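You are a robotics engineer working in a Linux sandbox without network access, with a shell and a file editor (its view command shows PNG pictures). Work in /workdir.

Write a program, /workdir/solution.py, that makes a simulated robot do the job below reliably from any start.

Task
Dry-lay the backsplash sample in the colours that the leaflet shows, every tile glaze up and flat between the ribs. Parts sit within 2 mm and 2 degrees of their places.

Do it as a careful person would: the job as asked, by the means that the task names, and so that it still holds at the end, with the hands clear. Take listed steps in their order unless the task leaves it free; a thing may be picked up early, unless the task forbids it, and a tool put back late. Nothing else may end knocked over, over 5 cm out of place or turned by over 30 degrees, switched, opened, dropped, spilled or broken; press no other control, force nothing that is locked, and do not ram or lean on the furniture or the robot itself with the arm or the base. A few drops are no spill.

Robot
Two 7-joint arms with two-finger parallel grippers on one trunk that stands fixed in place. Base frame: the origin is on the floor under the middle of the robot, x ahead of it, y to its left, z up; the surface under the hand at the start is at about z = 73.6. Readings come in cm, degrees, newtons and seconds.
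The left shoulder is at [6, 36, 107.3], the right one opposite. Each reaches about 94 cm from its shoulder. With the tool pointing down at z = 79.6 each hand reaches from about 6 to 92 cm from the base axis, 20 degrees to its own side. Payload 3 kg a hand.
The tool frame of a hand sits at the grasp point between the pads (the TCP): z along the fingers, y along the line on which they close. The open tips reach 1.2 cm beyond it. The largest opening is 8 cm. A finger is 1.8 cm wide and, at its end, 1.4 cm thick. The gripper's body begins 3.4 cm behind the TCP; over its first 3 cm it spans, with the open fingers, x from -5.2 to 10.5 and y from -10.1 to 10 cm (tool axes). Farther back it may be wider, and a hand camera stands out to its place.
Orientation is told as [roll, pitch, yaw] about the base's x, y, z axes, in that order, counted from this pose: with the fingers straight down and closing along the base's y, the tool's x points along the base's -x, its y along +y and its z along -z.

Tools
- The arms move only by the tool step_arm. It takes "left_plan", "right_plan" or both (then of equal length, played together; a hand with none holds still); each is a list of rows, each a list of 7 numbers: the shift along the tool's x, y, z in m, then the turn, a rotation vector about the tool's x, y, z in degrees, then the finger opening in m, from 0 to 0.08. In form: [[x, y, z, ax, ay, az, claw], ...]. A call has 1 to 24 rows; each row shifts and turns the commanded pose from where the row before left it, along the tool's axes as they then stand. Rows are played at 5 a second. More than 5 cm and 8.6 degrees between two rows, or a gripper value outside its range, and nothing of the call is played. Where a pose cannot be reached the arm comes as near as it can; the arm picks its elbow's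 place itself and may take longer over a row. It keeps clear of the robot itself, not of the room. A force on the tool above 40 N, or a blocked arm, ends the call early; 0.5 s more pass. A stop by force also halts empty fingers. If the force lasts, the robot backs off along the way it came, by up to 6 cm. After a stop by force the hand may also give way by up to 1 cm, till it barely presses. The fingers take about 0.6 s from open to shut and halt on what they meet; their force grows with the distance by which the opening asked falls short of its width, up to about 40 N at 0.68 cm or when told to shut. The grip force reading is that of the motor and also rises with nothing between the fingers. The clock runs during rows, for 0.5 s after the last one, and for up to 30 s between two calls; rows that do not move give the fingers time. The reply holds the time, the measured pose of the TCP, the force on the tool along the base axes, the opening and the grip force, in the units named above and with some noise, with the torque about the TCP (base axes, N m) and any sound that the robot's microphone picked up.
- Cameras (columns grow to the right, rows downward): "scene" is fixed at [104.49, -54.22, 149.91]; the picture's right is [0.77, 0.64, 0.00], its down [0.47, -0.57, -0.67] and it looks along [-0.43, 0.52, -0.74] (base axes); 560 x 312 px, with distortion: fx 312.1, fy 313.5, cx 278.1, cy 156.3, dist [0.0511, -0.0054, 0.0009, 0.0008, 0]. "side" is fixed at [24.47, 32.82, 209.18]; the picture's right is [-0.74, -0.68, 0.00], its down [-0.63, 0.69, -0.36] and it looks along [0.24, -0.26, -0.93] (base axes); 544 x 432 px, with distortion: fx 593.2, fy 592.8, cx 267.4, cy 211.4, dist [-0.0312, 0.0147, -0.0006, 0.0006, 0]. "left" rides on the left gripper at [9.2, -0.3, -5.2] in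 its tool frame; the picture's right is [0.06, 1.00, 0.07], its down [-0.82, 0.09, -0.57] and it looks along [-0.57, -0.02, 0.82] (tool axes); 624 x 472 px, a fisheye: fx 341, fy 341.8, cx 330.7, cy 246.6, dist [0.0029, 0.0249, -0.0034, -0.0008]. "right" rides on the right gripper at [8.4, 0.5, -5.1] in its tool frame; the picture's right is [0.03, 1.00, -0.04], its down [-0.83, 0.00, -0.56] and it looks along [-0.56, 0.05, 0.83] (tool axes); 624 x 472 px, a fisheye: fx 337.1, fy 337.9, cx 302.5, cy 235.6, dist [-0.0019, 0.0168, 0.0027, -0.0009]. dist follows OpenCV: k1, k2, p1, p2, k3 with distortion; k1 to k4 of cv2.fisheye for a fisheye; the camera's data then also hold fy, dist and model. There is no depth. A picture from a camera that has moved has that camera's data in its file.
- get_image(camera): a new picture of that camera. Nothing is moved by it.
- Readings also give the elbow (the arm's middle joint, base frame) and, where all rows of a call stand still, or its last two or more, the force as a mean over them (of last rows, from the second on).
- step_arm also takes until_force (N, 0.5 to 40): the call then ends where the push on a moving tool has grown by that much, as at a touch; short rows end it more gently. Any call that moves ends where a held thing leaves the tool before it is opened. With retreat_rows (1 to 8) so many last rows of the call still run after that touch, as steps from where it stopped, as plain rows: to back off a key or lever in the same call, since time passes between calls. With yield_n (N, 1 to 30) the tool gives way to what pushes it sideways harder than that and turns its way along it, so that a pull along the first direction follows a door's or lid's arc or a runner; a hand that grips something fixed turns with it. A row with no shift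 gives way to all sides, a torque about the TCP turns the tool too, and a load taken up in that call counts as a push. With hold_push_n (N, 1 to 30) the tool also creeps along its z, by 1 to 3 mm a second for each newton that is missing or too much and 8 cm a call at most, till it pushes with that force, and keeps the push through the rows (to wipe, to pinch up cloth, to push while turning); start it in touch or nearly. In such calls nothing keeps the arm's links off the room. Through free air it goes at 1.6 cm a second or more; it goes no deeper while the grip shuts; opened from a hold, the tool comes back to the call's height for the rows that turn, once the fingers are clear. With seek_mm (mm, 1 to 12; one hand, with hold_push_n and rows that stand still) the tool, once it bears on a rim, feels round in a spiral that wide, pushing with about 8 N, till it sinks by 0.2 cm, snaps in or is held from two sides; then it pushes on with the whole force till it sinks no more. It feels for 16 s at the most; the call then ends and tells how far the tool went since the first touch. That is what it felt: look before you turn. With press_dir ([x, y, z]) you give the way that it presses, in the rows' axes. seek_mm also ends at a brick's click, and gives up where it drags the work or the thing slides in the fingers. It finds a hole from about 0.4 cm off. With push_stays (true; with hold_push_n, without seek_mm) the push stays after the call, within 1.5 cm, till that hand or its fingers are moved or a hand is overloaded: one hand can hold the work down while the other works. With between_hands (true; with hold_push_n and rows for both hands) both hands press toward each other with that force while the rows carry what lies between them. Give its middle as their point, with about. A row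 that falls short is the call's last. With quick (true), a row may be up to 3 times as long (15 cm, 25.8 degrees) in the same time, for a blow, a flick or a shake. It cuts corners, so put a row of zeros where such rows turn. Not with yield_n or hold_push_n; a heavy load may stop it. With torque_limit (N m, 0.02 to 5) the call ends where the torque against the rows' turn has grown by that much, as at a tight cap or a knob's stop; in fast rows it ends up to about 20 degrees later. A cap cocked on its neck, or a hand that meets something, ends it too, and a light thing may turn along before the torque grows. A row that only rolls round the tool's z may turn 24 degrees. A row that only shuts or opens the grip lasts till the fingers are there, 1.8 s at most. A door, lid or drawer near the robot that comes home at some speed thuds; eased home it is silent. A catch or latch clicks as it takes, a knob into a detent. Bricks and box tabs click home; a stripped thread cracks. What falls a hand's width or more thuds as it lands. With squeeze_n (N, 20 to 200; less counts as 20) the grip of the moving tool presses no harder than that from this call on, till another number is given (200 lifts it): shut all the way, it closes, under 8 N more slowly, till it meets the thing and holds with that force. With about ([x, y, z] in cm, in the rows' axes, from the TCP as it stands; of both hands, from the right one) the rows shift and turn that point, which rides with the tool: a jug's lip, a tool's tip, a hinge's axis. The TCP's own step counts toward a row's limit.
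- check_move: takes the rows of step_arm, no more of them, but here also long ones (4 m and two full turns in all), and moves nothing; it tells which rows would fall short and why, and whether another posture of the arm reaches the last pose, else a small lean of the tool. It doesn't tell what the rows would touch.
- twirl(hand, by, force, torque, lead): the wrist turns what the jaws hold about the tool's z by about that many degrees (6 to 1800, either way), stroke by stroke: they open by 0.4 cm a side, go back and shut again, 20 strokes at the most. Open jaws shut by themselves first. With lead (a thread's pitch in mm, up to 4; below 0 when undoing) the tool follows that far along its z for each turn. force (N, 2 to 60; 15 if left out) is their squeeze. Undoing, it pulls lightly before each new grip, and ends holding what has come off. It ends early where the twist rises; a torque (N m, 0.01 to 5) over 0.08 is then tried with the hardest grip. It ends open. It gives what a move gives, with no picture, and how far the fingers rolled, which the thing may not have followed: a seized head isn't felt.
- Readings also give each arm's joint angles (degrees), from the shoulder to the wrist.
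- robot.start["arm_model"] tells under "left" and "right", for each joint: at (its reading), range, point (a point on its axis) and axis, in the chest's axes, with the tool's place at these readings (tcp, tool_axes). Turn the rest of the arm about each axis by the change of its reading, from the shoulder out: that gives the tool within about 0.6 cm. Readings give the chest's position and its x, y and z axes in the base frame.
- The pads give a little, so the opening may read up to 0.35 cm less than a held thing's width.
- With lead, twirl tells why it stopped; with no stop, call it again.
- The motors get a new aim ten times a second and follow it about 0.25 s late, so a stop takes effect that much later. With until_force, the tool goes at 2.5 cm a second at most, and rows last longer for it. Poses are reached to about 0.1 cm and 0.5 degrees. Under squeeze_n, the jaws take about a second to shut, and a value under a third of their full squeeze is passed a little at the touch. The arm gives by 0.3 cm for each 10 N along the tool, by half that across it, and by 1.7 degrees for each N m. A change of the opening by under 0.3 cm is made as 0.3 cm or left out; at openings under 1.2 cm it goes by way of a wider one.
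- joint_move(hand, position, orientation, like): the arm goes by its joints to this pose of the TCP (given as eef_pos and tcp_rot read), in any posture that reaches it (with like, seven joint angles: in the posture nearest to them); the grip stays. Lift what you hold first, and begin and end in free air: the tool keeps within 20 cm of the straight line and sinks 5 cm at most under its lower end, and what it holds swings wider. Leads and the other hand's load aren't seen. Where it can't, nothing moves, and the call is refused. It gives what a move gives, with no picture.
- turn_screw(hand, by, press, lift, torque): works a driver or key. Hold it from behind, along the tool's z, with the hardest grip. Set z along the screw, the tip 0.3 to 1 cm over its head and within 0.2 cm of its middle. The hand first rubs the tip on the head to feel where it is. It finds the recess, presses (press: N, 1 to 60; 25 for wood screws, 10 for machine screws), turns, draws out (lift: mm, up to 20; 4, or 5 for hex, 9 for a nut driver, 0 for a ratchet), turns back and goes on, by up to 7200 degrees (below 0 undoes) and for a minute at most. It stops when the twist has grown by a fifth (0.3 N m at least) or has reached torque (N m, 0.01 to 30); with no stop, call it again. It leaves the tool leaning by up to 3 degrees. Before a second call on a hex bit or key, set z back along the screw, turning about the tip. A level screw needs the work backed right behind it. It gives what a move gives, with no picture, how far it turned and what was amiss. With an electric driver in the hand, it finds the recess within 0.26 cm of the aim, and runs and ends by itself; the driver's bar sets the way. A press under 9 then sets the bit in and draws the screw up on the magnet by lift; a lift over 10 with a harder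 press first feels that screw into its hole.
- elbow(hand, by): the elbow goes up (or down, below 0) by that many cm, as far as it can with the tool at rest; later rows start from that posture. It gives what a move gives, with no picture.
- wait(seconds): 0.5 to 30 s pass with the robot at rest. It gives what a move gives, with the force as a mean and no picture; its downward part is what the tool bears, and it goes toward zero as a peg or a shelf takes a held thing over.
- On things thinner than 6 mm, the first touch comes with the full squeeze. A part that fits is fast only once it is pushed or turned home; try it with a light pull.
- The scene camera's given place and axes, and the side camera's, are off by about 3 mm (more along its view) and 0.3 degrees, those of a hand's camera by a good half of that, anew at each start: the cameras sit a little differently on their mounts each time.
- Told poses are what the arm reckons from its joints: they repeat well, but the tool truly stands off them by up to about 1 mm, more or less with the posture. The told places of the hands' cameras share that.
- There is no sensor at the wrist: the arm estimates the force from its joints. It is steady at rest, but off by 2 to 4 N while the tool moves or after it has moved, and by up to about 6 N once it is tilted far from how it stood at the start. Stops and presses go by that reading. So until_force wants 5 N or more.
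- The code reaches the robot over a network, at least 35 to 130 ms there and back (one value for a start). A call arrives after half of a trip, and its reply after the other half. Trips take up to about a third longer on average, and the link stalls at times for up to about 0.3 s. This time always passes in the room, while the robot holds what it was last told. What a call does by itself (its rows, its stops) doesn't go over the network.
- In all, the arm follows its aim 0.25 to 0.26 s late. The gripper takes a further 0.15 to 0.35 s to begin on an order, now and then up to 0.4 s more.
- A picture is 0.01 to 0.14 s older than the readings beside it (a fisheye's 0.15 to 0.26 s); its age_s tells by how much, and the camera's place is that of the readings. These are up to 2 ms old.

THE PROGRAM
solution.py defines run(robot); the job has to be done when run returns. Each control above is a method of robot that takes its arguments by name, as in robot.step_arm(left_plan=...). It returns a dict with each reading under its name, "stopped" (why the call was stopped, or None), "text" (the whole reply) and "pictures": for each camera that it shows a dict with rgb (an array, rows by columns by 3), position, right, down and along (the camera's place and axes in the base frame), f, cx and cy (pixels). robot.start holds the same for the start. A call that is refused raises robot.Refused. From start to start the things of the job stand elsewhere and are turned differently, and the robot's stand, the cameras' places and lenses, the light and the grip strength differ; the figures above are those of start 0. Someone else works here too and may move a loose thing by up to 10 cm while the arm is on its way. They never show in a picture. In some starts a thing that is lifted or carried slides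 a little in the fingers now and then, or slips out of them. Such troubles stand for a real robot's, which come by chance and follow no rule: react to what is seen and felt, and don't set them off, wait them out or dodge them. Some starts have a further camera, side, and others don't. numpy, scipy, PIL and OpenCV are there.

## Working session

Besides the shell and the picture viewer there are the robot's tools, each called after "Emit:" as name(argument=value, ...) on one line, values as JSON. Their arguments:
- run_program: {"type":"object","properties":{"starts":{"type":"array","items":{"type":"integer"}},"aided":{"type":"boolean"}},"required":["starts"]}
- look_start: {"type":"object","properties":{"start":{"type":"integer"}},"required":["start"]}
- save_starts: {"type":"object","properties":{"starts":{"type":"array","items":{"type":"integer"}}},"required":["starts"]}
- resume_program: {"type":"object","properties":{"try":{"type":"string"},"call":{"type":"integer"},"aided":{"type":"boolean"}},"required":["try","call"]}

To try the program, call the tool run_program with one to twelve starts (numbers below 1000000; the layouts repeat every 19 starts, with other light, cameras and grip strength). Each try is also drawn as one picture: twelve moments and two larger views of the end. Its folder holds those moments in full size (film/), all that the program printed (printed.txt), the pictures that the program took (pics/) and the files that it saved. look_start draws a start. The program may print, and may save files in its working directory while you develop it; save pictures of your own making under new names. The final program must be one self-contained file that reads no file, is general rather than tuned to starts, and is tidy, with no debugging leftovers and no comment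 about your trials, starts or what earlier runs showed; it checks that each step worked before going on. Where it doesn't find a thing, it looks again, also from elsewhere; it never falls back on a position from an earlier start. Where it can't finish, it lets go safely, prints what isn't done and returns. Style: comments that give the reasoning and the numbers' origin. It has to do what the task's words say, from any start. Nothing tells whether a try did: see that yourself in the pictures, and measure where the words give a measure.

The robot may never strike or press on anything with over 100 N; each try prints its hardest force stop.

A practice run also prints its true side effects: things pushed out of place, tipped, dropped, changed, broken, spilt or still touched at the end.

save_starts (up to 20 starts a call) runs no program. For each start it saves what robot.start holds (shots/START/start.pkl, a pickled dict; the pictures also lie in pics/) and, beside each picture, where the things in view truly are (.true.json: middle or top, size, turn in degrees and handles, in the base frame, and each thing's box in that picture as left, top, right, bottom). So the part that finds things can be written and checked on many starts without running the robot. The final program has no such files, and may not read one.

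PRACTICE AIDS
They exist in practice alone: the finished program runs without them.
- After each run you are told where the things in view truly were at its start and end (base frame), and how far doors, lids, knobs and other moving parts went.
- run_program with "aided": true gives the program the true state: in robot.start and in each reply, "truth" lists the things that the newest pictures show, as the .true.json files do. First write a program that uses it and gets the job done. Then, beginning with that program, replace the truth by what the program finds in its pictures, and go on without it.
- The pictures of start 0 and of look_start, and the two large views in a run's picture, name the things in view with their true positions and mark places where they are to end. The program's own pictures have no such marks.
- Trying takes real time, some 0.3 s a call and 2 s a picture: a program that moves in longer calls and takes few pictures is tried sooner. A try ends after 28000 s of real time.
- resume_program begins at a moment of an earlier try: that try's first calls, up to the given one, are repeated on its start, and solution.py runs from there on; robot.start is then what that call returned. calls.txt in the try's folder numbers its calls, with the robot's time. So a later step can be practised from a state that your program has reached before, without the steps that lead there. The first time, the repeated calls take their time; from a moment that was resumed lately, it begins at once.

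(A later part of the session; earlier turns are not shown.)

```bash
cd /workdir && ls . src dev && wc -l src/*.py && cat src/a_*.py src/b_*.py
```

```text
.:
dev
pics
runs
shots
solution.py
src
start0
tmp

dev:
base.py
bench.py
build.sh
cache.py
cam.py
collect1.py
data.py
ed.py
exp2.py
prof.py
rec.py
run8.py
stress.py
sum.sh
t_bench.py
t_board.py
t_const.py
t_find.py
t_plan.py
t_tiles.py
t_tint.py
trace.py

src:
a_geometry.py
b_things.py
c_vision.py
d_finding.py
e_arm.py
f_planning.py
g_job.py
  162 src/a_geometry.py
  181 src/b_things.py
  164 src/c_vision.py
  240 src/d_finding.py
  116 src/e_arm.py
  184 src/f_planning.py
  422 src/g_job.py
 1469 total
"""Dry-lay the backsplash sample.

Lengths are in cm, angles in degrees and forces in N throughout.
"""
import itertools
from collections import Counter
from dataclasses import dataclass, replace

import cv2
import numpy as np
from scipy.ndimage import gaussian_filter1d
from scipy.optimize import linprog, minimize
from scipy.spatial.transform import Rotation

# ------------------------------------------------------------------ the kit
# The kit's proportions, measured by camera and fingertip and given here for a
# pitch of 5 cm.  Its real size differs by some percent, so all of them are
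# multiplied by the scale that is measured at the start.
PITCH = 5.0
JOINT = 0.3                    # a tile is this much smaller than its cells
THICK = 1.15                   # a tile's thickness
GLAZE = 0.31                   # the glaze reaches this far down a tile's side
ROUND = 0.15                   # radius of the glaze's edge
RIB_WIDTH, RIB_HEIGHT = 0.14, 0.5
SLAB = (21.3, 31.3, 1.2)       # the backer board without its ribs
BASE = (32.3, 76.9, 1.15)      # the plank that carries board and loose tiles
BASE_AHEAD = 4.35              # from the board's middle to the plank's
CLEATS = [((x * 11.25, 0), (1.0, 7.5, 0.75)) for x in (1, -1)] + \
         [((0, y * 16.25), (5.6, 1.0, 0.75)) for y in (1, -1)]

# Length and width in pitches of the tiles of each colour.
CELLS = {'black': (2, 0.5), 'red': (3, 0.5), 'green': (2, 1), 'white': (2, 1),
         'yellow': (1, 1), 'blue': (1, 1)}

# The pockets as (x, y, length, width, turn), in pitches from the board's
# middle, x away from the robot and y to its left, grouped as the leaflet's
# steps group them: far border, left pinwheel, right pinwheel, near border.
STEPS = [
    [(1.75, 2, 2, 0.5, 90), (1.75, 0, 2, 0.5, 90), (1.75, -2, 2, 0.5, 90)],
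    [(0, 1.5, 1, 1, 0), (1, 1, 2, 1, 90), (0.5, 2.5, 2, 1, 0), (-1, 2, 2, 1, 90), (-0.5, 0.5, 2, 1, 0)],
    [(0, -1.5, 1, 1, 0), (0.5, -0.5, 2, 1, 0), (1, -2, 2, 1, 90), (-0.5, -2.5, 2, 1, 0), (-1, -1, 2, 1, 90)],
    [(-1.75, 1.5, 3, 0.5, 90), (-1.75, -1.5, 3, 0.5, 90)],
]
POCKETS = [pocket for step in STEPS for pocket in step]

UP = np.array([0.0, 0.0, 1.0])


# ----------------------------------------------------------------- geometry
def turn(x=0.0, y=0.0, z=0.0):
    """Rotation matrix of a rotation vector."""
    return cv2.Rodrigues(np.radians([x, y, z]).astype(float))[0]


def turn_vector(matrix):
    return Rotation.from_matrix(matrix).as_rotvec(degrees=True)


def unit(v):
    return v / (np.linalg.norm(v, axis=-1, keepdims=True) + 1e-12)


def ramp(value, zero, one):
    """A soft threshold: 0 at `zero`, rising to 1 at `one`."""
    return np.clip((value - zero) / (one - zero), 0, 1)


def joined(parts):
    """Several tuples of arrays as one tuple of longer arrays."""
    return tuple(np.concatenate(arrays) for arrays in zip(*parts))


class Pose:
    """A frame: its origin p and its axes, the columns of R."""

    def __init__(self, p=(0, 0, 0), R=np.eye(3)):
        self.p, self.R = np.array(p, float), R

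    def __matmul__(self, other):
        return Pose(self.place(other.p), self.R @ other.R)

    def inverse(self):
        return Pose(-self.p @ self.R, self.R.T)

    def place(self, points):
        return np.asarray(points) @ self.R.T + self.p

    def local(self, points):
        return (np.asarray(points) - self.p) @ self.R

    def nudged(self, x):
        """Shifted by x[:3] and turned by x[3:6] along its own axes."""
        return self @ Pose(x[:3], turn(*x[3:6]))

    def shifted(self, by):
        return Pose(self.p + by, self.R)

    def at_height(self, z):
        return Pose([*self.p[:2], z], self.R)

    @property
    def tilt(self):
        return np.degrees(np.arccos(min(1.0, abs(self.R[2, 2]))))

    @property
    def yaw(self):
        return np.degrees(np.arctan2(-self.R[0, 1], self.R[1, 1]))


@dataclass(eq=False)
class Box:
    pose: Pose
    half: np.ndarray

    def corners(self):
        return self.pose.place(np.array(list(itertools.product((1, -1), repeat=3))) * self.half)

    def distance(self, points):
        """How far points are outside the box; below 0 inside it."""
        out = abs(self.pose.local(points)) - self.half
        return np.linalg.norm(np.maximum(out, 0), axis=-1) + np.minimum(out.max(-1), 0)

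    def entry(self, start, end, grow=0.0):
        """The share of each way from start to end at which it enters the box, else inf."""
        a, b = self.pose.local(start), self.pose.local(end)
        half, way = self.half + grow, b - a + 1e-9
        one, other = (-half - a) / way, (half - a) / way
        first, last = np.minimum(one, other).max(-1), np.maximum(one, other).min(-1)
        return np.where((first < last) & (last > 0) & (first < 1), first, np.inf)


def span_box(frame, low, high):
    """The box between two corners that are given in a frame."""
    low, high = np.array(low, float), np.array(high, float)
    return Box(frame @ Pose((low + high) / 2), abs(high - low) / 2)


def heights(boxes, points, grow=0.0):
    """Height of the highest of the boxes, widened by `grow`, over or under each point."""
    top = np.array(points, float)
    top[..., 2] = 200.0
    share = np.min([box.entry(top, top - 200 * UP, np.array([grow, grow, 0])) for box in boxes], 0)
    return 200.0 * (1 - np.minimum(share, 1))


def lattice(low, high, cell):
    """A grid of points in the plane z = 0; x grows with the rows and y with the columns."""
    xs, ys = (np.linspace(a, b, round((b - a) / cell) + 1) for a, b in zip(low, high))
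    return np.stack(np.meshgrid(xs, ys, 0.0, indexing='ij'), -1)[:, :, 0]


def outline(half, spacing, corner):
    """Points along a rectangle's sides, `corner` clear of its ends, with outward normals."""
    points, normals = [], []
    for axis, sign in itertools.product((0, 1), (1, -1)):
        length = half[1 - axis] - corner
        for along in np.linspace(-length, length, max(3, int(2 * length / spacing) + 1)):
            normals.append(sign * np.eye(3)[axis])
            points.append(normals[-1] * half[axis] + along * np.eye(3)[1 - axis])
    return np.array(points), np.array(normals)


# ------------------------------------------------------ the tiles and board
# Colours are compared as "tints": (log brightness, log red/green, log
# green/blue).  A camera's exposure and colour cast only add a constant to
# these, so the difference of two tints in one picture is free of both.
# These are the tints of the glazes, the bare clay and the board less the plank's.
TINT = {'black': (-1.05, 0.0, -0.13), 'white': (0.48, -0.07, -0.15), 'red': (-0.5, 0.85, -0.02),
        'green': (-0.52, -0.62, 0.09), 'yellow': (0.05, 0.13, 0.92), 'blue': (-0.38, -0.38, -0.8),
        'clay': (-0.6, 0.4, 0.15), 'board': (0.0, -0.14, -0.19)}


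def tint(rgb):
    r, g, b = np.moveaxis(np.asarray(rgb) + 8.0, -1, 0)    # + 8 calms the grain in the dark
    return np.stack([np.log((r + g + b) / 3), np.log(r / g), np.log(g / b)], -1)


def likeness(tints, colour):
    """How much like this colour, from 0 to 1.  Gloss only pales a glaze, so its hue decides."""
    light, chroma = tints[..., 0], tints[..., 1:] - TINT['white'][1:]
    strength = np.linalg.norm(chroma, axis=-1)
    if colour == 'white':
        return ramp(light, 0.12, 0.3) * ramp(strength, 0.22, 0.12)
    if colour == 'black':
        return ramp(light, -0.3, -0.6) * ramp(strength, 0.36, 0.24)
    pure, rival = (np.subtract(TINT[name], TINT['white'])[1:] for name in (colour, 'red' if colour == 'clay' else 'clay'))
    hue = unit(chroma) @ unit(pure)
    nearer = ramp(hue - unit(chroma) @ unit(rival), -0.02, 0.02)       # red and clay are only 25 degrees apart
    return ramp(strength / np.linalg.norm(pure), 0.25, 0.5) * ramp(hue, 0.85, 0.95) * nearer


# Which way the glaze looks in a tile's axes, by the face that is up.
GLAZE_WAY = {'glaze': UP, 'back': -UP, 'side': np.array([0.0, 1.0, 0.0])}


@dataclass(eq=False)
class Tile(Box):
    """Its x runs along its length, its z out of the face that is up."""
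    colour: str
    face: str = 'glaze'

    def moved(self, pose):
        return replace(self, pose=pose)

    @property
    def top_colour(self):
        return self.colour if self.face == 'glaze' else 'clay'

    def edges(self, eye, laid=False):
        """Edges that show from `eye` (own axes): points, directions and changes of tint.

        Each change is the one met on crossing the edge out of the tile.  Of a
        laid tile only the far edges are sharp; the near ones are in the joint's shade.
        """
        points, normals = outline(self.half, *((PITCH, 0.8) if laid else (0.8, 0.55)))
        top, foot, along = points + self.half[2] * UP, points - self.half[2] * UP, np.cross(UP, normals)
        glaze, clay, way = np.array(TINT[self.colour]), np.array(TINT['clay']), GLAZE_WAY[self.face]

        def outward(spots):
            # What lies beyond a surface of middling brightness may be lighter or darker.
            glazed = spots @ way > self.half @ abs(way) - GLAZE
            return -np.where(glazed[:, None], glaze * [self.colour in ('black', 'white'), 1, 1], clay * [0, 1, 1])

        sight = unit(eye - top)
        facing = (sight * normals).sum(1)
        # A side that faces away ends where the line of sight grazes the rounding.
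        grazed = top + ROUND * (unit(np.cross(along, sight)) - normals - UP)
        parts = [(grazed, facing < -0.02, outward(grazed))]
        if not laid:
            seam = {'glaze': (top - GLAZE * UP, facing > 0.05, clay - glaze),
                    'back': (foot + GLAZE * UP, facing > 0.05, glaze - clay),
                    'side': (top - GLAZE * normals, normals @ way > 0.5, glaze - clay)}
            parts += [seam[self.face], (foot, facing > 0.15, outward(foot))]
        return joined((p[use], along[use], np.broadcast_to(change, p.shape)[use]) for p, use, change in parts)


@dataclass(eq=False)
class Board:
    """Its origin is the middle of the pockets' floor; `laid` maps pockets to colours."""
    pose: Pose
    scale: float
    laid: dict

    def moved(self, pose):
        return replace(self, pose=pose)

    def tile(self, colour, pose, face='glaze'):
        length, width = np.array(CELLS[colour]) * PITCH - JOINT
        size = (length, THICK, width) if face == 'side' else (length, width, THICK)
        return Tile(pose, np.array(size) * self.scale / 2, colour, face)

    def seat(self, pocket):
        """The pose of a tile that lies in the middle of this pocket."""
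        x, y, _, _, yaw = pocket
        return self.pose @ Pose(np.array([x * PITCH, y * PITCH, THICK / 2]) * self.scale, turn(z=yaw))

    def laid_tiles(self):
        return [self.tile(colour, self.seat(pocket)) for pocket, colour in self.laid.items()]

    def block(self, middle, size, foot):
        half = np.array(size) * self.scale / 2
        return Box(self.pose @ Pose(np.array([*middle, foot]) * self.scale + half[2] * UP), half)

    @property
    def plank(self):
        return self.block((BASE_AHEAD, 0), BASE, -SLAB[2] - BASE[2])

    def solids(self, each_rib=False):
        """Table, plank, cleats, board and laid tiles; the ribs singly or as one block."""
        boxes = [self.block((0, 0), (300, 300, 1), -SLAB[2] - BASE[2] - 1), self.plank,
                 self.block((0, 0), SLAB, -SLAB[2])]
        boxes += [self.block(middle, size, -SLAB[2]) for middle, size in CLEATS]
        spans = rib_lines() if each_rib else [np.array([[-2, -3], [2, 3]]) * PITCH]
        boxes += [self.block((a + b) / 2, (*(abs(b - a) + RIB_WIDTH), RIB_HEIGHT), 0) for a, b in spans]
        return boxes + self.laid_tiles()

    def edges(self, eye):
        """As Tile.edges: where a rib's light top meets its dark wall, and the laid tiles' edges.

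        A laid tile has play, so it gets few points and the ribs outweigh it.
        """
        walls = [outline(np.array([2, 3]) * PITCH + RIB_WIDTH / 2, 1.0, 0.7)]
        for x, y, length, width, yaw in POCKETS:
            frame = Pose([x * PITCH, y * PITCH, 0], turn(z=yaw))
            points, normals = outline((np.array([length, width]) * PITCH - RIB_WIDTH) / 2, 1.0, 0.6)
            walls.append((frame.place(points), -normals @ frame.R.T))
        points, normals = joined(walls)
        points = (points + RIB_HEIGHT * UP) * self.scale
        use = (unit(eye - points) * normals).sum(1) > 0.03
        on_rim = np.arange(len(points)) < len(walls[0][0])
        parts = []
        for tile in self.moved(Pose()).laid_tiles():
            # A tile hides its pocket's walls and shades the outer rib beside it.
            use &= tile.distance(points + 0.5 * np.where(on_rim[:, None], -normals, normals)) > 0
            spots, along, change = tile.edges(tile.pose.local(eye), laid=True)
            parts.append((tile.pose.place(spots), along @ tile.pose.R.T, change))
        ribs = points[use], np.cross(UP, normals[use]), np.tile([-1.0, 0, 0], (use.sum(), 1))
        return joined([ribs] + parts)


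def pocket_corners(pocket, share=1.0):
    """Corners of a pocket's cells, or of their inner share, on a board of scale 1."""
    x, y, length, width, yaw = pocket
    half = np.array((width, length) if yaw else (length, width)) * share / 2
    return (np.array([x, y]) + half * [[1, 1], [1, -1], [-1, -1], [-1, 1]]) * PITCH


def rib_lines():
    return [pair for corners in map(pocket_corners, POCKETS)
            for pair in zip(corners, np.roll(corners, 1, 0))]


# ---------------------------------------------------------------- the hand
# From the robot's data sheet, in tool axes.
OPEN = 8.0
TIP = 1.22                     # the fingertips' reach beyond the TCP
FINGER_WIDTH, FINGER_THICK = 1.8, 1.4
BODY_BEHIND, BODY_SPAN = 3.4, 10.1
DOWN = np.diag([-1.0, 1.0, -1.0])      # the tool's axes at roll = pitch = yaw = 0


def hand_boxes(tool, gap):
    """The parts of a hand that its own camera sees: body, finger roots and pads."""
    boxes = [span_box(tool, (-2.2, -BODY_SPAN, -12), (2.2, BODY_SPAN, -BODY_BEHIND))]
    for side in (1, -1):
        inner = side * gap / 2
        boxes.append(span_box(tool, (-1.1, inner + side * 0.8, -BODY_BEHIND), (1.1, inner + side * 2.6, -0.7)))
        boxes.append(span_box(tool, (-FINGER_WIDTH / 2, inner, -0.7),
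                              (FINGER_WIDTH / 2, inner + side * FINGER_THICK, TIP)))
    return boxes


def hand_points(gap, margin):
    """Points on the hand's underside, in tool axes; `margin` widens the fingers."""
    half = np.array([FINGER_WIDTH / 2, FINGER_THICK]) + margin
    pad = lattice((-half[0], gap / 2), (half[0], gap / 2 + half[1]), 0.5).reshape(-1, 3)
    finger = np.vstack([pad + TIP * UP, pad + 0.4 * UP, pad + [0, 0.6, -0.7]])
    # The body and the camera's bracket keep half a centimetre clear.
    body = lattice((-3.5, -BODY_SPAN - 0.5), (3.5, BODY_SPAN + 0.5), 1.8).reshape(-1, 3)
    bracket = lattice((3.5, -2.5), (11.5, 2.5), 1.8).reshape(-1, 3)
    return np.vstack([finger, finger * [1, -1, 1], np.vstack([body, bracket]) - (BODY_BEHIND - 0.4) * UP])
```

```bash
cd /workdir && cat src/c_*.py src/d_*.py
```

```text
# ------------------------------------------------- fitting models to edges
class View:
    """A picture of a hand's fisheye camera."""

    def __init__(self, picture, mount, hand):
        self.rgb = np.asarray(picture['rgb'], np.float32)
        axes = np.array([picture['right'], picture['down'], picture['along']], float).T
        self.told = Pose(picture['position'], Rotation.from_matrix(axes).as_matrix())
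        self.mount = mount     # the told pose's error; shared with the arm, which refines it
        self.hand = hand       # boxes of the hand, which hide what is behind them
        self.focal = np.array([picture['f'], picture['fy']], float)
        self.centre = np.array([picture['cx'], picture['cy']], float)
        self.lens = [*np.array(picture['dist'], float)[::-1], 1.0]

    @property
    def camera(self):
        return self.told.nudged(self.mount)

    def project(self, points, camera=None):
        q = (camera or self.camera).local(points)
        off = np.hypot(q[..., 0], q[..., 1]) + 1e-9
        angle = np.minimum(np.arctan2(off, q[..., 2]), 1.5)
        radius = angle * np.polyval(self.lens, angle ** 2)
        return q[..., :2] * (radius / off)[..., None] * self.focal + self.centre

    def sample(self, pixels):
        pixels = pixels.astype(np.float32)
        return cv2.remap(self.rgb, pixels[..., 0], pixels[..., 1], cv2.INTER_LINEAR,
                         borderMode=cv2.BORDER_REPLICATE)

    def sees(self, points, others=()):
        """Whether points lie in the picture, short of its black corners, and are not hidden."""
        pixels, eye = self.project(points), self.camera.p
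        size = np.array(self.rgb.shape[1::-1])
        seen = ((pixels > 6) & (pixels < size - 7)).all(-1)
        seen &= np.linalg.norm((pixels - self.centre) / self.focal, axis=-1) < 0.98
        for box in self.hand:
            seen &= np.isinf(box.entry(eye, points, 0.2))
        short = points + 0.2 * unit(eye - points)      # what a point lies on doesn't hide it
        for box in others:
            seen &= np.isinf(box.entry(eye, short, 0.08))
        return seen

    def tints(self, grid):
        return tint(self.sample(self.project(grid)))


class Marks:
    """The steps in one picture that may be a model's edges.

    Each edge point gets a profile across the edge, averaged over 0.6 cm along
    it, and keeps that profile's four best steps within `reach`.
    """

    def __init__(self, view, model, others, reach):
        pose, eye = model.pose, view.camera.p
        points, along, change = model.edges(pose.local(eye))
        ends = pose.place(points[:, None] + along[:, None] * np.linspace(-0.3, 0.3, 7)[:, None])
        seen = view.sees(ends[:, ::3], others).all(1)
        self.view, self.points, self.along = view, points[seen], along[seen]
        line = view.project(ends[seen])
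        self.pixels = line[:, 3]
        self.normals = unit(line[:, 6] - line[:, 0]) @ [[0, 1], [-1, 0]]
        self.zoom = view.focal[0] / np.linalg.norm(ends[seen, 3] - eye, axis=1)    # pixels per cm
        self.offsets = self.strength = np.zeros((0, 4))
        if seen.any():
            self.find_steps(line, change[seen], reach * self.zoom + 2)

    def find_steps(self, line, change, reach):
        last = np.ceil(reach.max()) + 4
        across = np.arange(-last, last + 0.1, 0.5)
        pixels = line[:, :, None] + self.normals[:, None, None] * across[:, None]
        rgb = self.view.sample(pixels.reshape(len(line), -1, 2)).reshape(len(line), 7, -1, 3).mean(1)
        slope = gaussian_filter1d(rgb, 1.6, axis=1, order=1)
        # A change of hue counts more than one of brightness, which glints and shadows also make.
        slope += 1.5 * (slope - slope.mean(2, keepdims=True))
        step = np.linalg.norm(slope, axis=2)
        before, after = np.roll(step, 1, 1), np.roll(step, -1, 1)
        peak = (step > before) & (step >= after) & (abs(across) < reach[:, None])
        place = across + 0.25 * (after - before) / np.maximum(2 * step - before - after, 1e-6)
        contrast = step / (gaussian_filter1d(rgb.mean(2), 5, axis=1) + 20)
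        weights = np.array([1, 2, 2])
        met = unit(gaussian_filter1d(tint(rgb), 2.5, axis=1, order=1) * weights)
        alike = ramp((met * unit(change * weights)[:, None]).sum(2), -0.1, 0.4)
        strength = peak * alike * np.tanh(np.maximum(contrast - 0.012, 0) / 0.06)    # grain makes 0.01
        best = np.argsort(-strength, 1)[:, :4]
        self.offsets = np.take_along_axis(np.where(peak, place, 1e3), best, 1)
        self.strength = np.take_along_axis(strength, best, 1)

    def shift(self, pose, scale=1.0, camera=None):
        """How many pixels each edge point moves across its edge for another pose."""
        pixels = self.view.project(pose.place(self.points * scale), camera)
        return ((pixels - self.pixels) * self.normals).sum(1)


def align(marks, shifts, x, spread, reach):
    """Find the parameters x with which shifts(x) puts the edge points on marked steps.

    Each point is shared softly among its steps, within a window that narrows
    from `reach` to a third of it, so that the points agree on one pose and
    stray steps drop out.  `spread` is how far x is expected to lie from zero.
    Returns x, its covariance and for each point how well it sits on a step.
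    """
    offsets, strength, zoom = (np.concatenate([getattr(m, name) for m in marks])
                               for name in ('offsets', 'strength', 'zoom'))
    now = shifts(x)
    slopes = np.array([(shifts(x + 1e-3 * e) - now) / 1e-3 for e in np.eye(len(x))]).T
    prior, move = np.diag(1 / np.square(spread)), np.zeros(len(x))
    for window in np.geomspace(reach / 2, reach / 6, 8):
        miss = offsets - (now + slopes @ move)[:, None]
        width = np.maximum(window * zoom, 0.8)[:, None]
        share = strength ** 2 * np.exp(-0.5 * (miss / width) ** 2)
        share /= share.sum(1, keepdims=True) + 0.15
        # Points of one edge err together, so none counts for better than a pixel.
        share /= np.maximum(width / 2, 1) ** 2
        firmness = slopes.T @ (slopes * share.sum(1)[:, None]) + prior
        move += np.linalg.solve(firmness, slopes.T @ (share * miss).sum(1) - prior @ (x + move))
    miss = offsets - (now + slopes @ move)[:, None]
    near = ramp(abs(miss) / np.maximum(0.05 * zoom, 1.0)[:, None], 2, 1)
    return x + move, np.linalg.inv(firmness), (ramp(strength, 0, 0.35) * near).max(1)


@dataclass
class Fit:
    model: object
    support: float             # share of the edge points in view that sit on a step
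    count: int                 # number of edge points in view
    covariance: np.ndarray


def fit(model, views, others, spread, reach):
    """Move a tile or the board, which lies within about `reach`, onto its edges."""
    start, x = model.pose, np.zeros(6)
    for window in np.geomspace(reach, 0.1, 3 if reach > 0.3 else 2):
        marks = [Marks(view, model, others, window) for view in views]
        x, covariance, sits = align(
            marks, lambda y: np.concatenate([m.shift(start.nudged(y)) for m in marks]), x, spread, window)
        model = model.moved(start.nudged(x))
    # A narrow tile's short ends count as much as its long sides, which any stripe would match.
    lengthwise = np.concatenate([abs(m.along[:, 0]) > 0.5 for m in marks])
    support = np.mean([sits[use].sum() / max(use.sum(), 3) for use in (lengthwise, ~lengthwise)])
    return Fit(model, support, len(sits), covariance)


def calibrate(board, views):
    """Fit the board's pose and scale and the error of the camera's mount to one arm's views.

    The mount's error (about 0.3 cm and 0.3 degrees) turns with the hand while
    the board stays, so views from several sides tell them apart.  Only their
    heights can't be told apart: the board's is kept as it was felt.
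    """
    mount, start, x = views[0].mount, board, np.zeros(13)
    spread = [1, 1, 0.005, 0.05, 0.05, 2, 0.03] + [0.3] * 6
    for window in (0.9, 0.5, 0.25, 0.12, 0.1):
        marks = [Marks(view, board, (), window) for view in views]
        stretch = start.scale / board.scale
        x, _, sits = align(marks, lambda y: np.concatenate(
            [m.shift(start.pose.nudged(y), stretch * (1 + y[6]), m.view.told.nudged(y[7:])) for m in marks]),
            x, spread, window)
        board = Board(start.pose.nudged(x), start.scale * (1 + x[6]), start.laid)
        mount[:] = x[7:]
    return board, sits.sum() / max(len(sits), 100)


# -------------------------------------------------------- finding the board
def detail(image, fine, coarse):
    """What is left of an image between two blurs, which are given in cells."""
    image = image.astype(np.float32)
    return cv2.GaussianBlur(image, (0, 0), fine) - cv2.GaussianBlur(image, (0, 0), coarse)


def peak(scores):
    index = np.unravel_index(scores.argmax(), scores.shape)
    return scores[index], index


def sight_board(view, height):
    """The board as it would lie with its floor at this height, or None if it doesn't show.

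    The ribs make thin dark lines; their pattern is matched at every place,
    turn and size in the picture as seen from above.
    """
    cell, half = 0.4, 56
    grid = lattice((-30, -60), (60, 60), cell) + [*view.camera.p[:2], height + RIB_HEIGHT / 2]
    lines = np.clip(-detail(view.tints(grid)[..., 0], 0.7, 2), -0.06, 0.06) * view.sees(grid)

    def match(yaw, scale):
        pattern = np.zeros((2 * half + 1,) * 2, np.uint8)
        ends = np.array(rib_lines()) @ turn(z=yaw)[:2, :2].T * scale / cell + half
        cv2.polylines(pattern, np.int32(ends[..., ::-1] * 16), False, 255, 1, cv2.LINE_AA, 4)
        scores = cv2.matchTemplate(lines, detail(pattern, 0.7, 2), cv2.TM_CCORR_NORMED)
        return (*peak(scores), yaw, scale)

    _, _, yaw, scale = max(match(a, s) for a in range(-42, 43, 3) for s in np.arange(0.88, 1.13, 0.04))
    score, (row, column), yaw, scale = max(
        match(yaw + a / 2, scale + s / 100) for a in range(-3, 4) for s in range(-2, 3))
    if score < 0.3:            # the board scores about 0.55, wood grain under 0.2
        return None
    return Board(Pose(grid[row + half, column + half], turn(z=yaw)).at_height(height), scale, {})


def board_at(sightings, height):
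    """Each (eye, board) slid along its line of sight to this height: their mean and spread."""
    shares = [(eye[2] - height) / (eye[2] - board.pose.p[2]) for eye, board in sightings]
    slid = np.array([[*(eye + k * (board.pose.p - eye)), board.pose.yaw, k * board.scale]
                     for k, (eye, board) in zip(shares, sightings)])
    *middle, yaw, scale = slid.mean(0)
    return Board(Pose(middle, turn(z=yaw)), scale, {}), np.linalg.norm(slid[:, :2].std(0))


# ------------------------------------------------------ reading the leaflet
def leaflet_plane(views, board):
    """The plane behind the board in which two views show the same print.

    Its x runs up the sheet from the table, its z out of the print.
    """
    grid = lattice((3, -15), (21, 15), 0.15)

    def plane(x):
        ahead, slope, yaw = x
        return board.pose @ Pose([ahead, 0, -SLAB[2] - BASE[2]], turn(z=yaw) @ turn(y=-slope))

    def unlike(x):
        one, other = (detail(view.tints(plane(x).place(grid))[..., 0], 1.5, 12) for view in views)
        return -np.corrcoef(one.ravel(), other.ravel())[0, 1]

    start = np.array(min(itertools.product(range(18, 42, 2), [60], (-12, 0, 12)), key=unlike), float)
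    steps = np.vstack([np.zeros(3), np.diag([1, 4, 4])])
    return plane(minimize(unlike, start, method='Nelder-Mead',
                          options={'initial_simplex': start + steps, 'xatol': 0.03}).x)


def read_panel(view, sheet):
    """Find the drawing "from above" on the sheet: each pocket's colour and the sheet as a box.

    The drawing is the place and size at which every pocket of the board's
    pattern is filled with a colour that its shape comes in.
    """
    cell = 0.1
    grid = lattice((0, -32), (30, 32), cell)
    tints, seen = view.tints(sheet.place(grid)), view.sees(sheet.place(grid))
    paper = np.median(view.tints(sheet.place(lattice((3, -15), (21, 15), 0.5))), (0, 1))
    tints += TINT['white'] - paper
    maps = {colour: np.float32(likeness(tints, colour) * seen) for colour in CELLS}
    # Printed white is a shade darker than the paper, so bare paper doesn't pass for it.
    maps['white'] = np.float32(ramp(tints[..., 0], -0.1, 0.1) * seen)
    best = (0,)
    for size in np.geomspace(0.25, 0.45, 24):          # of the drawing against the board
        reach = int(3 * PITCH * size / cell) + 1
        fills = []
        for pocket in POCKETS:
            corners = np.round(pocket_corners(pocket, 0.8) * size / cell).astype(int)
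            row, column = corners.mean(0).astype(int) + reach
            rows, columns = np.subtract(seen.shape, 2 * reach)
            fills.append({colour: cv2.blur(maps[colour], tuple(np.ptp(corners, axis=0)[::-1]))
                          [row:row + rows, column:column + columns]
                          for colour in CELLS if CELLS[colour] == pocket[2:4]})
        score, at = peak(np.mean([np.max(list(fill.values()), 0) for fill in fills], 0))
        if score > best[0]:
            best = (score, size, grid[at[0] + reach, at[1] + reach],
                    [max((fill[colour][at], colour) for colour in fill) for fill in fills])
    _, size, middle, fills = best
    if min(fills)[0] < 0.5:
        return None
    # The drawing is in the right corner of a sheet that is 3.3 times as wide.
    width = 6 * PITCH * size
    box = span_box(sheet, (0, middle[1] - 0.7 * width, -3), (2.5 * width, middle[1] + 2.7 * width, 0))
    return {pocket: colour for pocket, (_, colour) in zip(POCKETS, fills)}, box


# -------------------------------------------------------- finding the tiles
# How far a tile may be from a first guess: x, y, z and the turns about them.
FLAT = (0.6, 0.6, 0.04, 0.2, 0.2, 6)
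LEANING = (0.6, 0.6, 0.1, 2, 1.5, 6)
GRIPPED = (0.4, 0.1, 0.03, 0.3, 0.3, 1)
HELD = (0.05, 0.03, 0.03, 0.3, 0.7, 0.3)


def plank_tint(view, board):
    """The plank's tint in this picture, from the plank itself and from the empty pockets."""
    plank = board.plank
    grid = plank.pose.place(lattice(-plank.half[:2], plank.half[:2], 1.0) + plank.half[2] * UP)
    on_board = (abs(board.pose.local(grid))[..., :2] < np.array(SLAB[:2]) / 2 * board.scale).all(-1)
    tints = view.tints(grid) - on_board[..., None] * np.array(TINT['board'])
    seen = view.sees(grid, board.laid_tiles())
    return np.median(tints[seen] if seen.sum() > 60 else tint(view.rgb).reshape(-1, 3), 0)


def shows_colour(tile, views, board, others):
    """The share of a tile's top that has its colour, each spot taken where it glints least."""
    grid = tile.pose.place(lattice(0.4 - tile.half[:2], tile.half[:2] - 0.4, 0.6) + tile.half[2] * UP)
    tints = np.array([view.tints(grid) - plank_tint(view, board) for view in views])
    seen = np.array([view.sees(grid, others) for view in views])
    dullest = np.where(seen, tints[..., 0], np.inf).argmin(0)
    like = likeness(np.take_along_axis(tints, dullest[None, ..., None], 0)[0], tile.top_colour)
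    return like[seen.any(0)].sum() / max(seen.any(0).sum(), like.size / 2)


def resting(tile, solids, margin):
    """The tile let down on the solids: on the plane over them that is lowest under its middle.

    What reaches under it by less than `margin` doesn't bear it.
    """
    level = Pose(tile.pose.p, turn(z=tile.pose.yaw))
    points = lattice(margin - tile.half[:2], tile.half[:2] - margin, 0.2).reshape(-1, 3)
    under = heights(solids, level.place(points), 0.04)
    *slope, height = linprog(UP, -(points + UP), -under, bounds=(None, None)).x
    lean = turn(*np.degrees(np.arctan([slope[1], -slope[0]])))
    return tile.moved(level.at_height(height) @ Pose(R=lean) @ Pose(tile.half[2] * UP))


def locate(guess, views, solids):
    """Fit a roughly placed tile as it would rest on the solids.

    A side shows as two parallel edges and the fit may settle on the wrong one,
    and a tile may hang on something by a mere corner.  So a poor fit is tried
    again with a wider foot and from each side of the guess.
    """
    solids = [box for box in solids if box.distance(guess.pose.p) < guess.half[0] + 4]
    best = fit(guess, views, solids, LEANING, 0.3) if guess.pose.tilt > 3 else Fit(guess, 0, 0, None)
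    starts = [(0, 0, 0.4), (0, 0, -0.4)] + [(x, y, 0.15) for x, y in ((0, 0.5), (0, -0.5), (0.7, 0), (-0.7, 0))]
    for index, (x, y, margin) in enumerate(starts):
        if best.support > 0.88 or (index > 1 and best.support < 0.35):
            break
        tile = guess.moved(guess.pose @ Pose([x, y, 0]))
        for foot, reach in ((margin, 0.7), (margin / 3, 0.35)):
            underside = tile.moved(tile.pose @ Pose(-tile.half[2] * UP))
            tile = resting(underside, solids, foot)
            found = fit(tile, views, solids, FLAT if tile.pose.tilt < 0.5 else LEANING, reach)
            tile = found.model
        best = max(best, found, key=lambda each: each.support)
    return best


def patches(like, half, cell):
    """Rectangles in a map that are high inside and low all round: (score, row and column, yaw)."""
    near, yaws = lattice((-9, -9), (9, 9), cell), np.arange(0, 180, 5)
    cells = lattice((0, 0), np.subtract(like.shape, 1) * cell, cell)
    scores = []
    for yaw in yaws:
        out = (abs(near @ turn(z=yaw)) - half)[..., :2].max(-1)
        inside, ring = out < 0, (out > 0.1) & (out < 0.9)
        scores.append(cv2.filter2D(like, -1, inside / inside.sum() - ring / ring.sum()))
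    scores = np.array(scores)
    for _ in range(7):
        score, (index, row, column) = peak(scores)
        if score < 0.22:       # a tile in plain view scores over 0.6
            return
        yield score, (row, column), yaws[index]
        patch = Pose(cells[row, column], turn(z=yaws[index]))
        scores[:, (abs(patch.local(cells)) < 1.4 * half)[..., :2].all(-1)] = 0


def tile_guesses(views, board, colours, known, tumbled):
    """Tiles for the places where a patch of their shape has their glaze's colour, or the clay's.

    The pictures are laid on the surface in which the tiles' tops would lie.
    That is smoothed, as a tile bridges the steps under it.
    """
    cell = 0.3
    grid = board.pose.place(lattice((-33, -57), (30, 57), cell))
    grid[..., 2] = cv2.GaussianBlur(heights(board.solids() + known, grid), (0, 0), 0.8 / cell) + THICK
    tints = np.array([view.tints(grid) - plank_tint(view, board) for view in views])
    seen = np.array([view.sees(grid) for view in views])
    guesses = []
    for colour in colours:
        like = likeness(tints, 'clay' if tumbled else colour)
        for layer, view in zip(like, views):
            # Where a known tile of this colour shows, there's no telling if another lies on it.
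            beyond = grid + 8 * unit(grid - view.camera.p)
            for tile in board.laid_tiles() + known:
                if tile.colour == colour and not tumbled:
                    layer[np.isfinite(tile.entry(view.camera.p, beyond, 0.2))] *= 0.4
        like = np.float32((like * seen).sum(0) / np.maximum(seen.sum(0), 1))
        for score, at, yaw in patches(like, board.tile(colour, Pose()).half, cell):
            for face, more in (('back', 0), ('side', 0), ('side', 180)) if tumbled else (('glaze', 0),):
                pose = Pose(grid[at] - THICK / 2 * UP, board.pose.R @ turn(z=yaw + more))
                guesses.append((score, board.tile(colour, pose, face)))
    return [tile for _, tile in sorted(guesses, key=lambda guess: -guess[0])]


def find_tiles(views, board, missing, known, tumbled):
    """Loose tiles, up to the `missing` number of each colour, apart from the `known` ones.

    A guess counts if both its edges and its colour bear it out.  Real tiles
    have a support over 0.7 and nearly all their colour; shadows fall short in one.
    """
    scores = {}
    for guess in tile_guesses(views, board, missing, known, tumbled) if missing else ():
        beside = known + [tile for tile in scores if tile.distance(guess.pose.p) > 0.5]
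        found = locate(guess, views, board.solids(each_rib=True) + beside)
        tile, others = found.model, board.laid_tiles() + beside
        if found.support > 0.6 and found.count > 20:
            share = shows_colour(tile, views, board, others)
            if share > 0.8:
                scores[tile] = found.support + share
    tiles = []
    for tile in sorted(scores, key=scores.get, reverse=True):
        if (sum(other.colour == tile.colour for other in tiles) < missing[tile.colour]
                and all(other.distance(tile.pose.p) > 0.2 for other in board.laid_tiles() + known + tiles)):
            tiles.append(tile)
    return tiles
```

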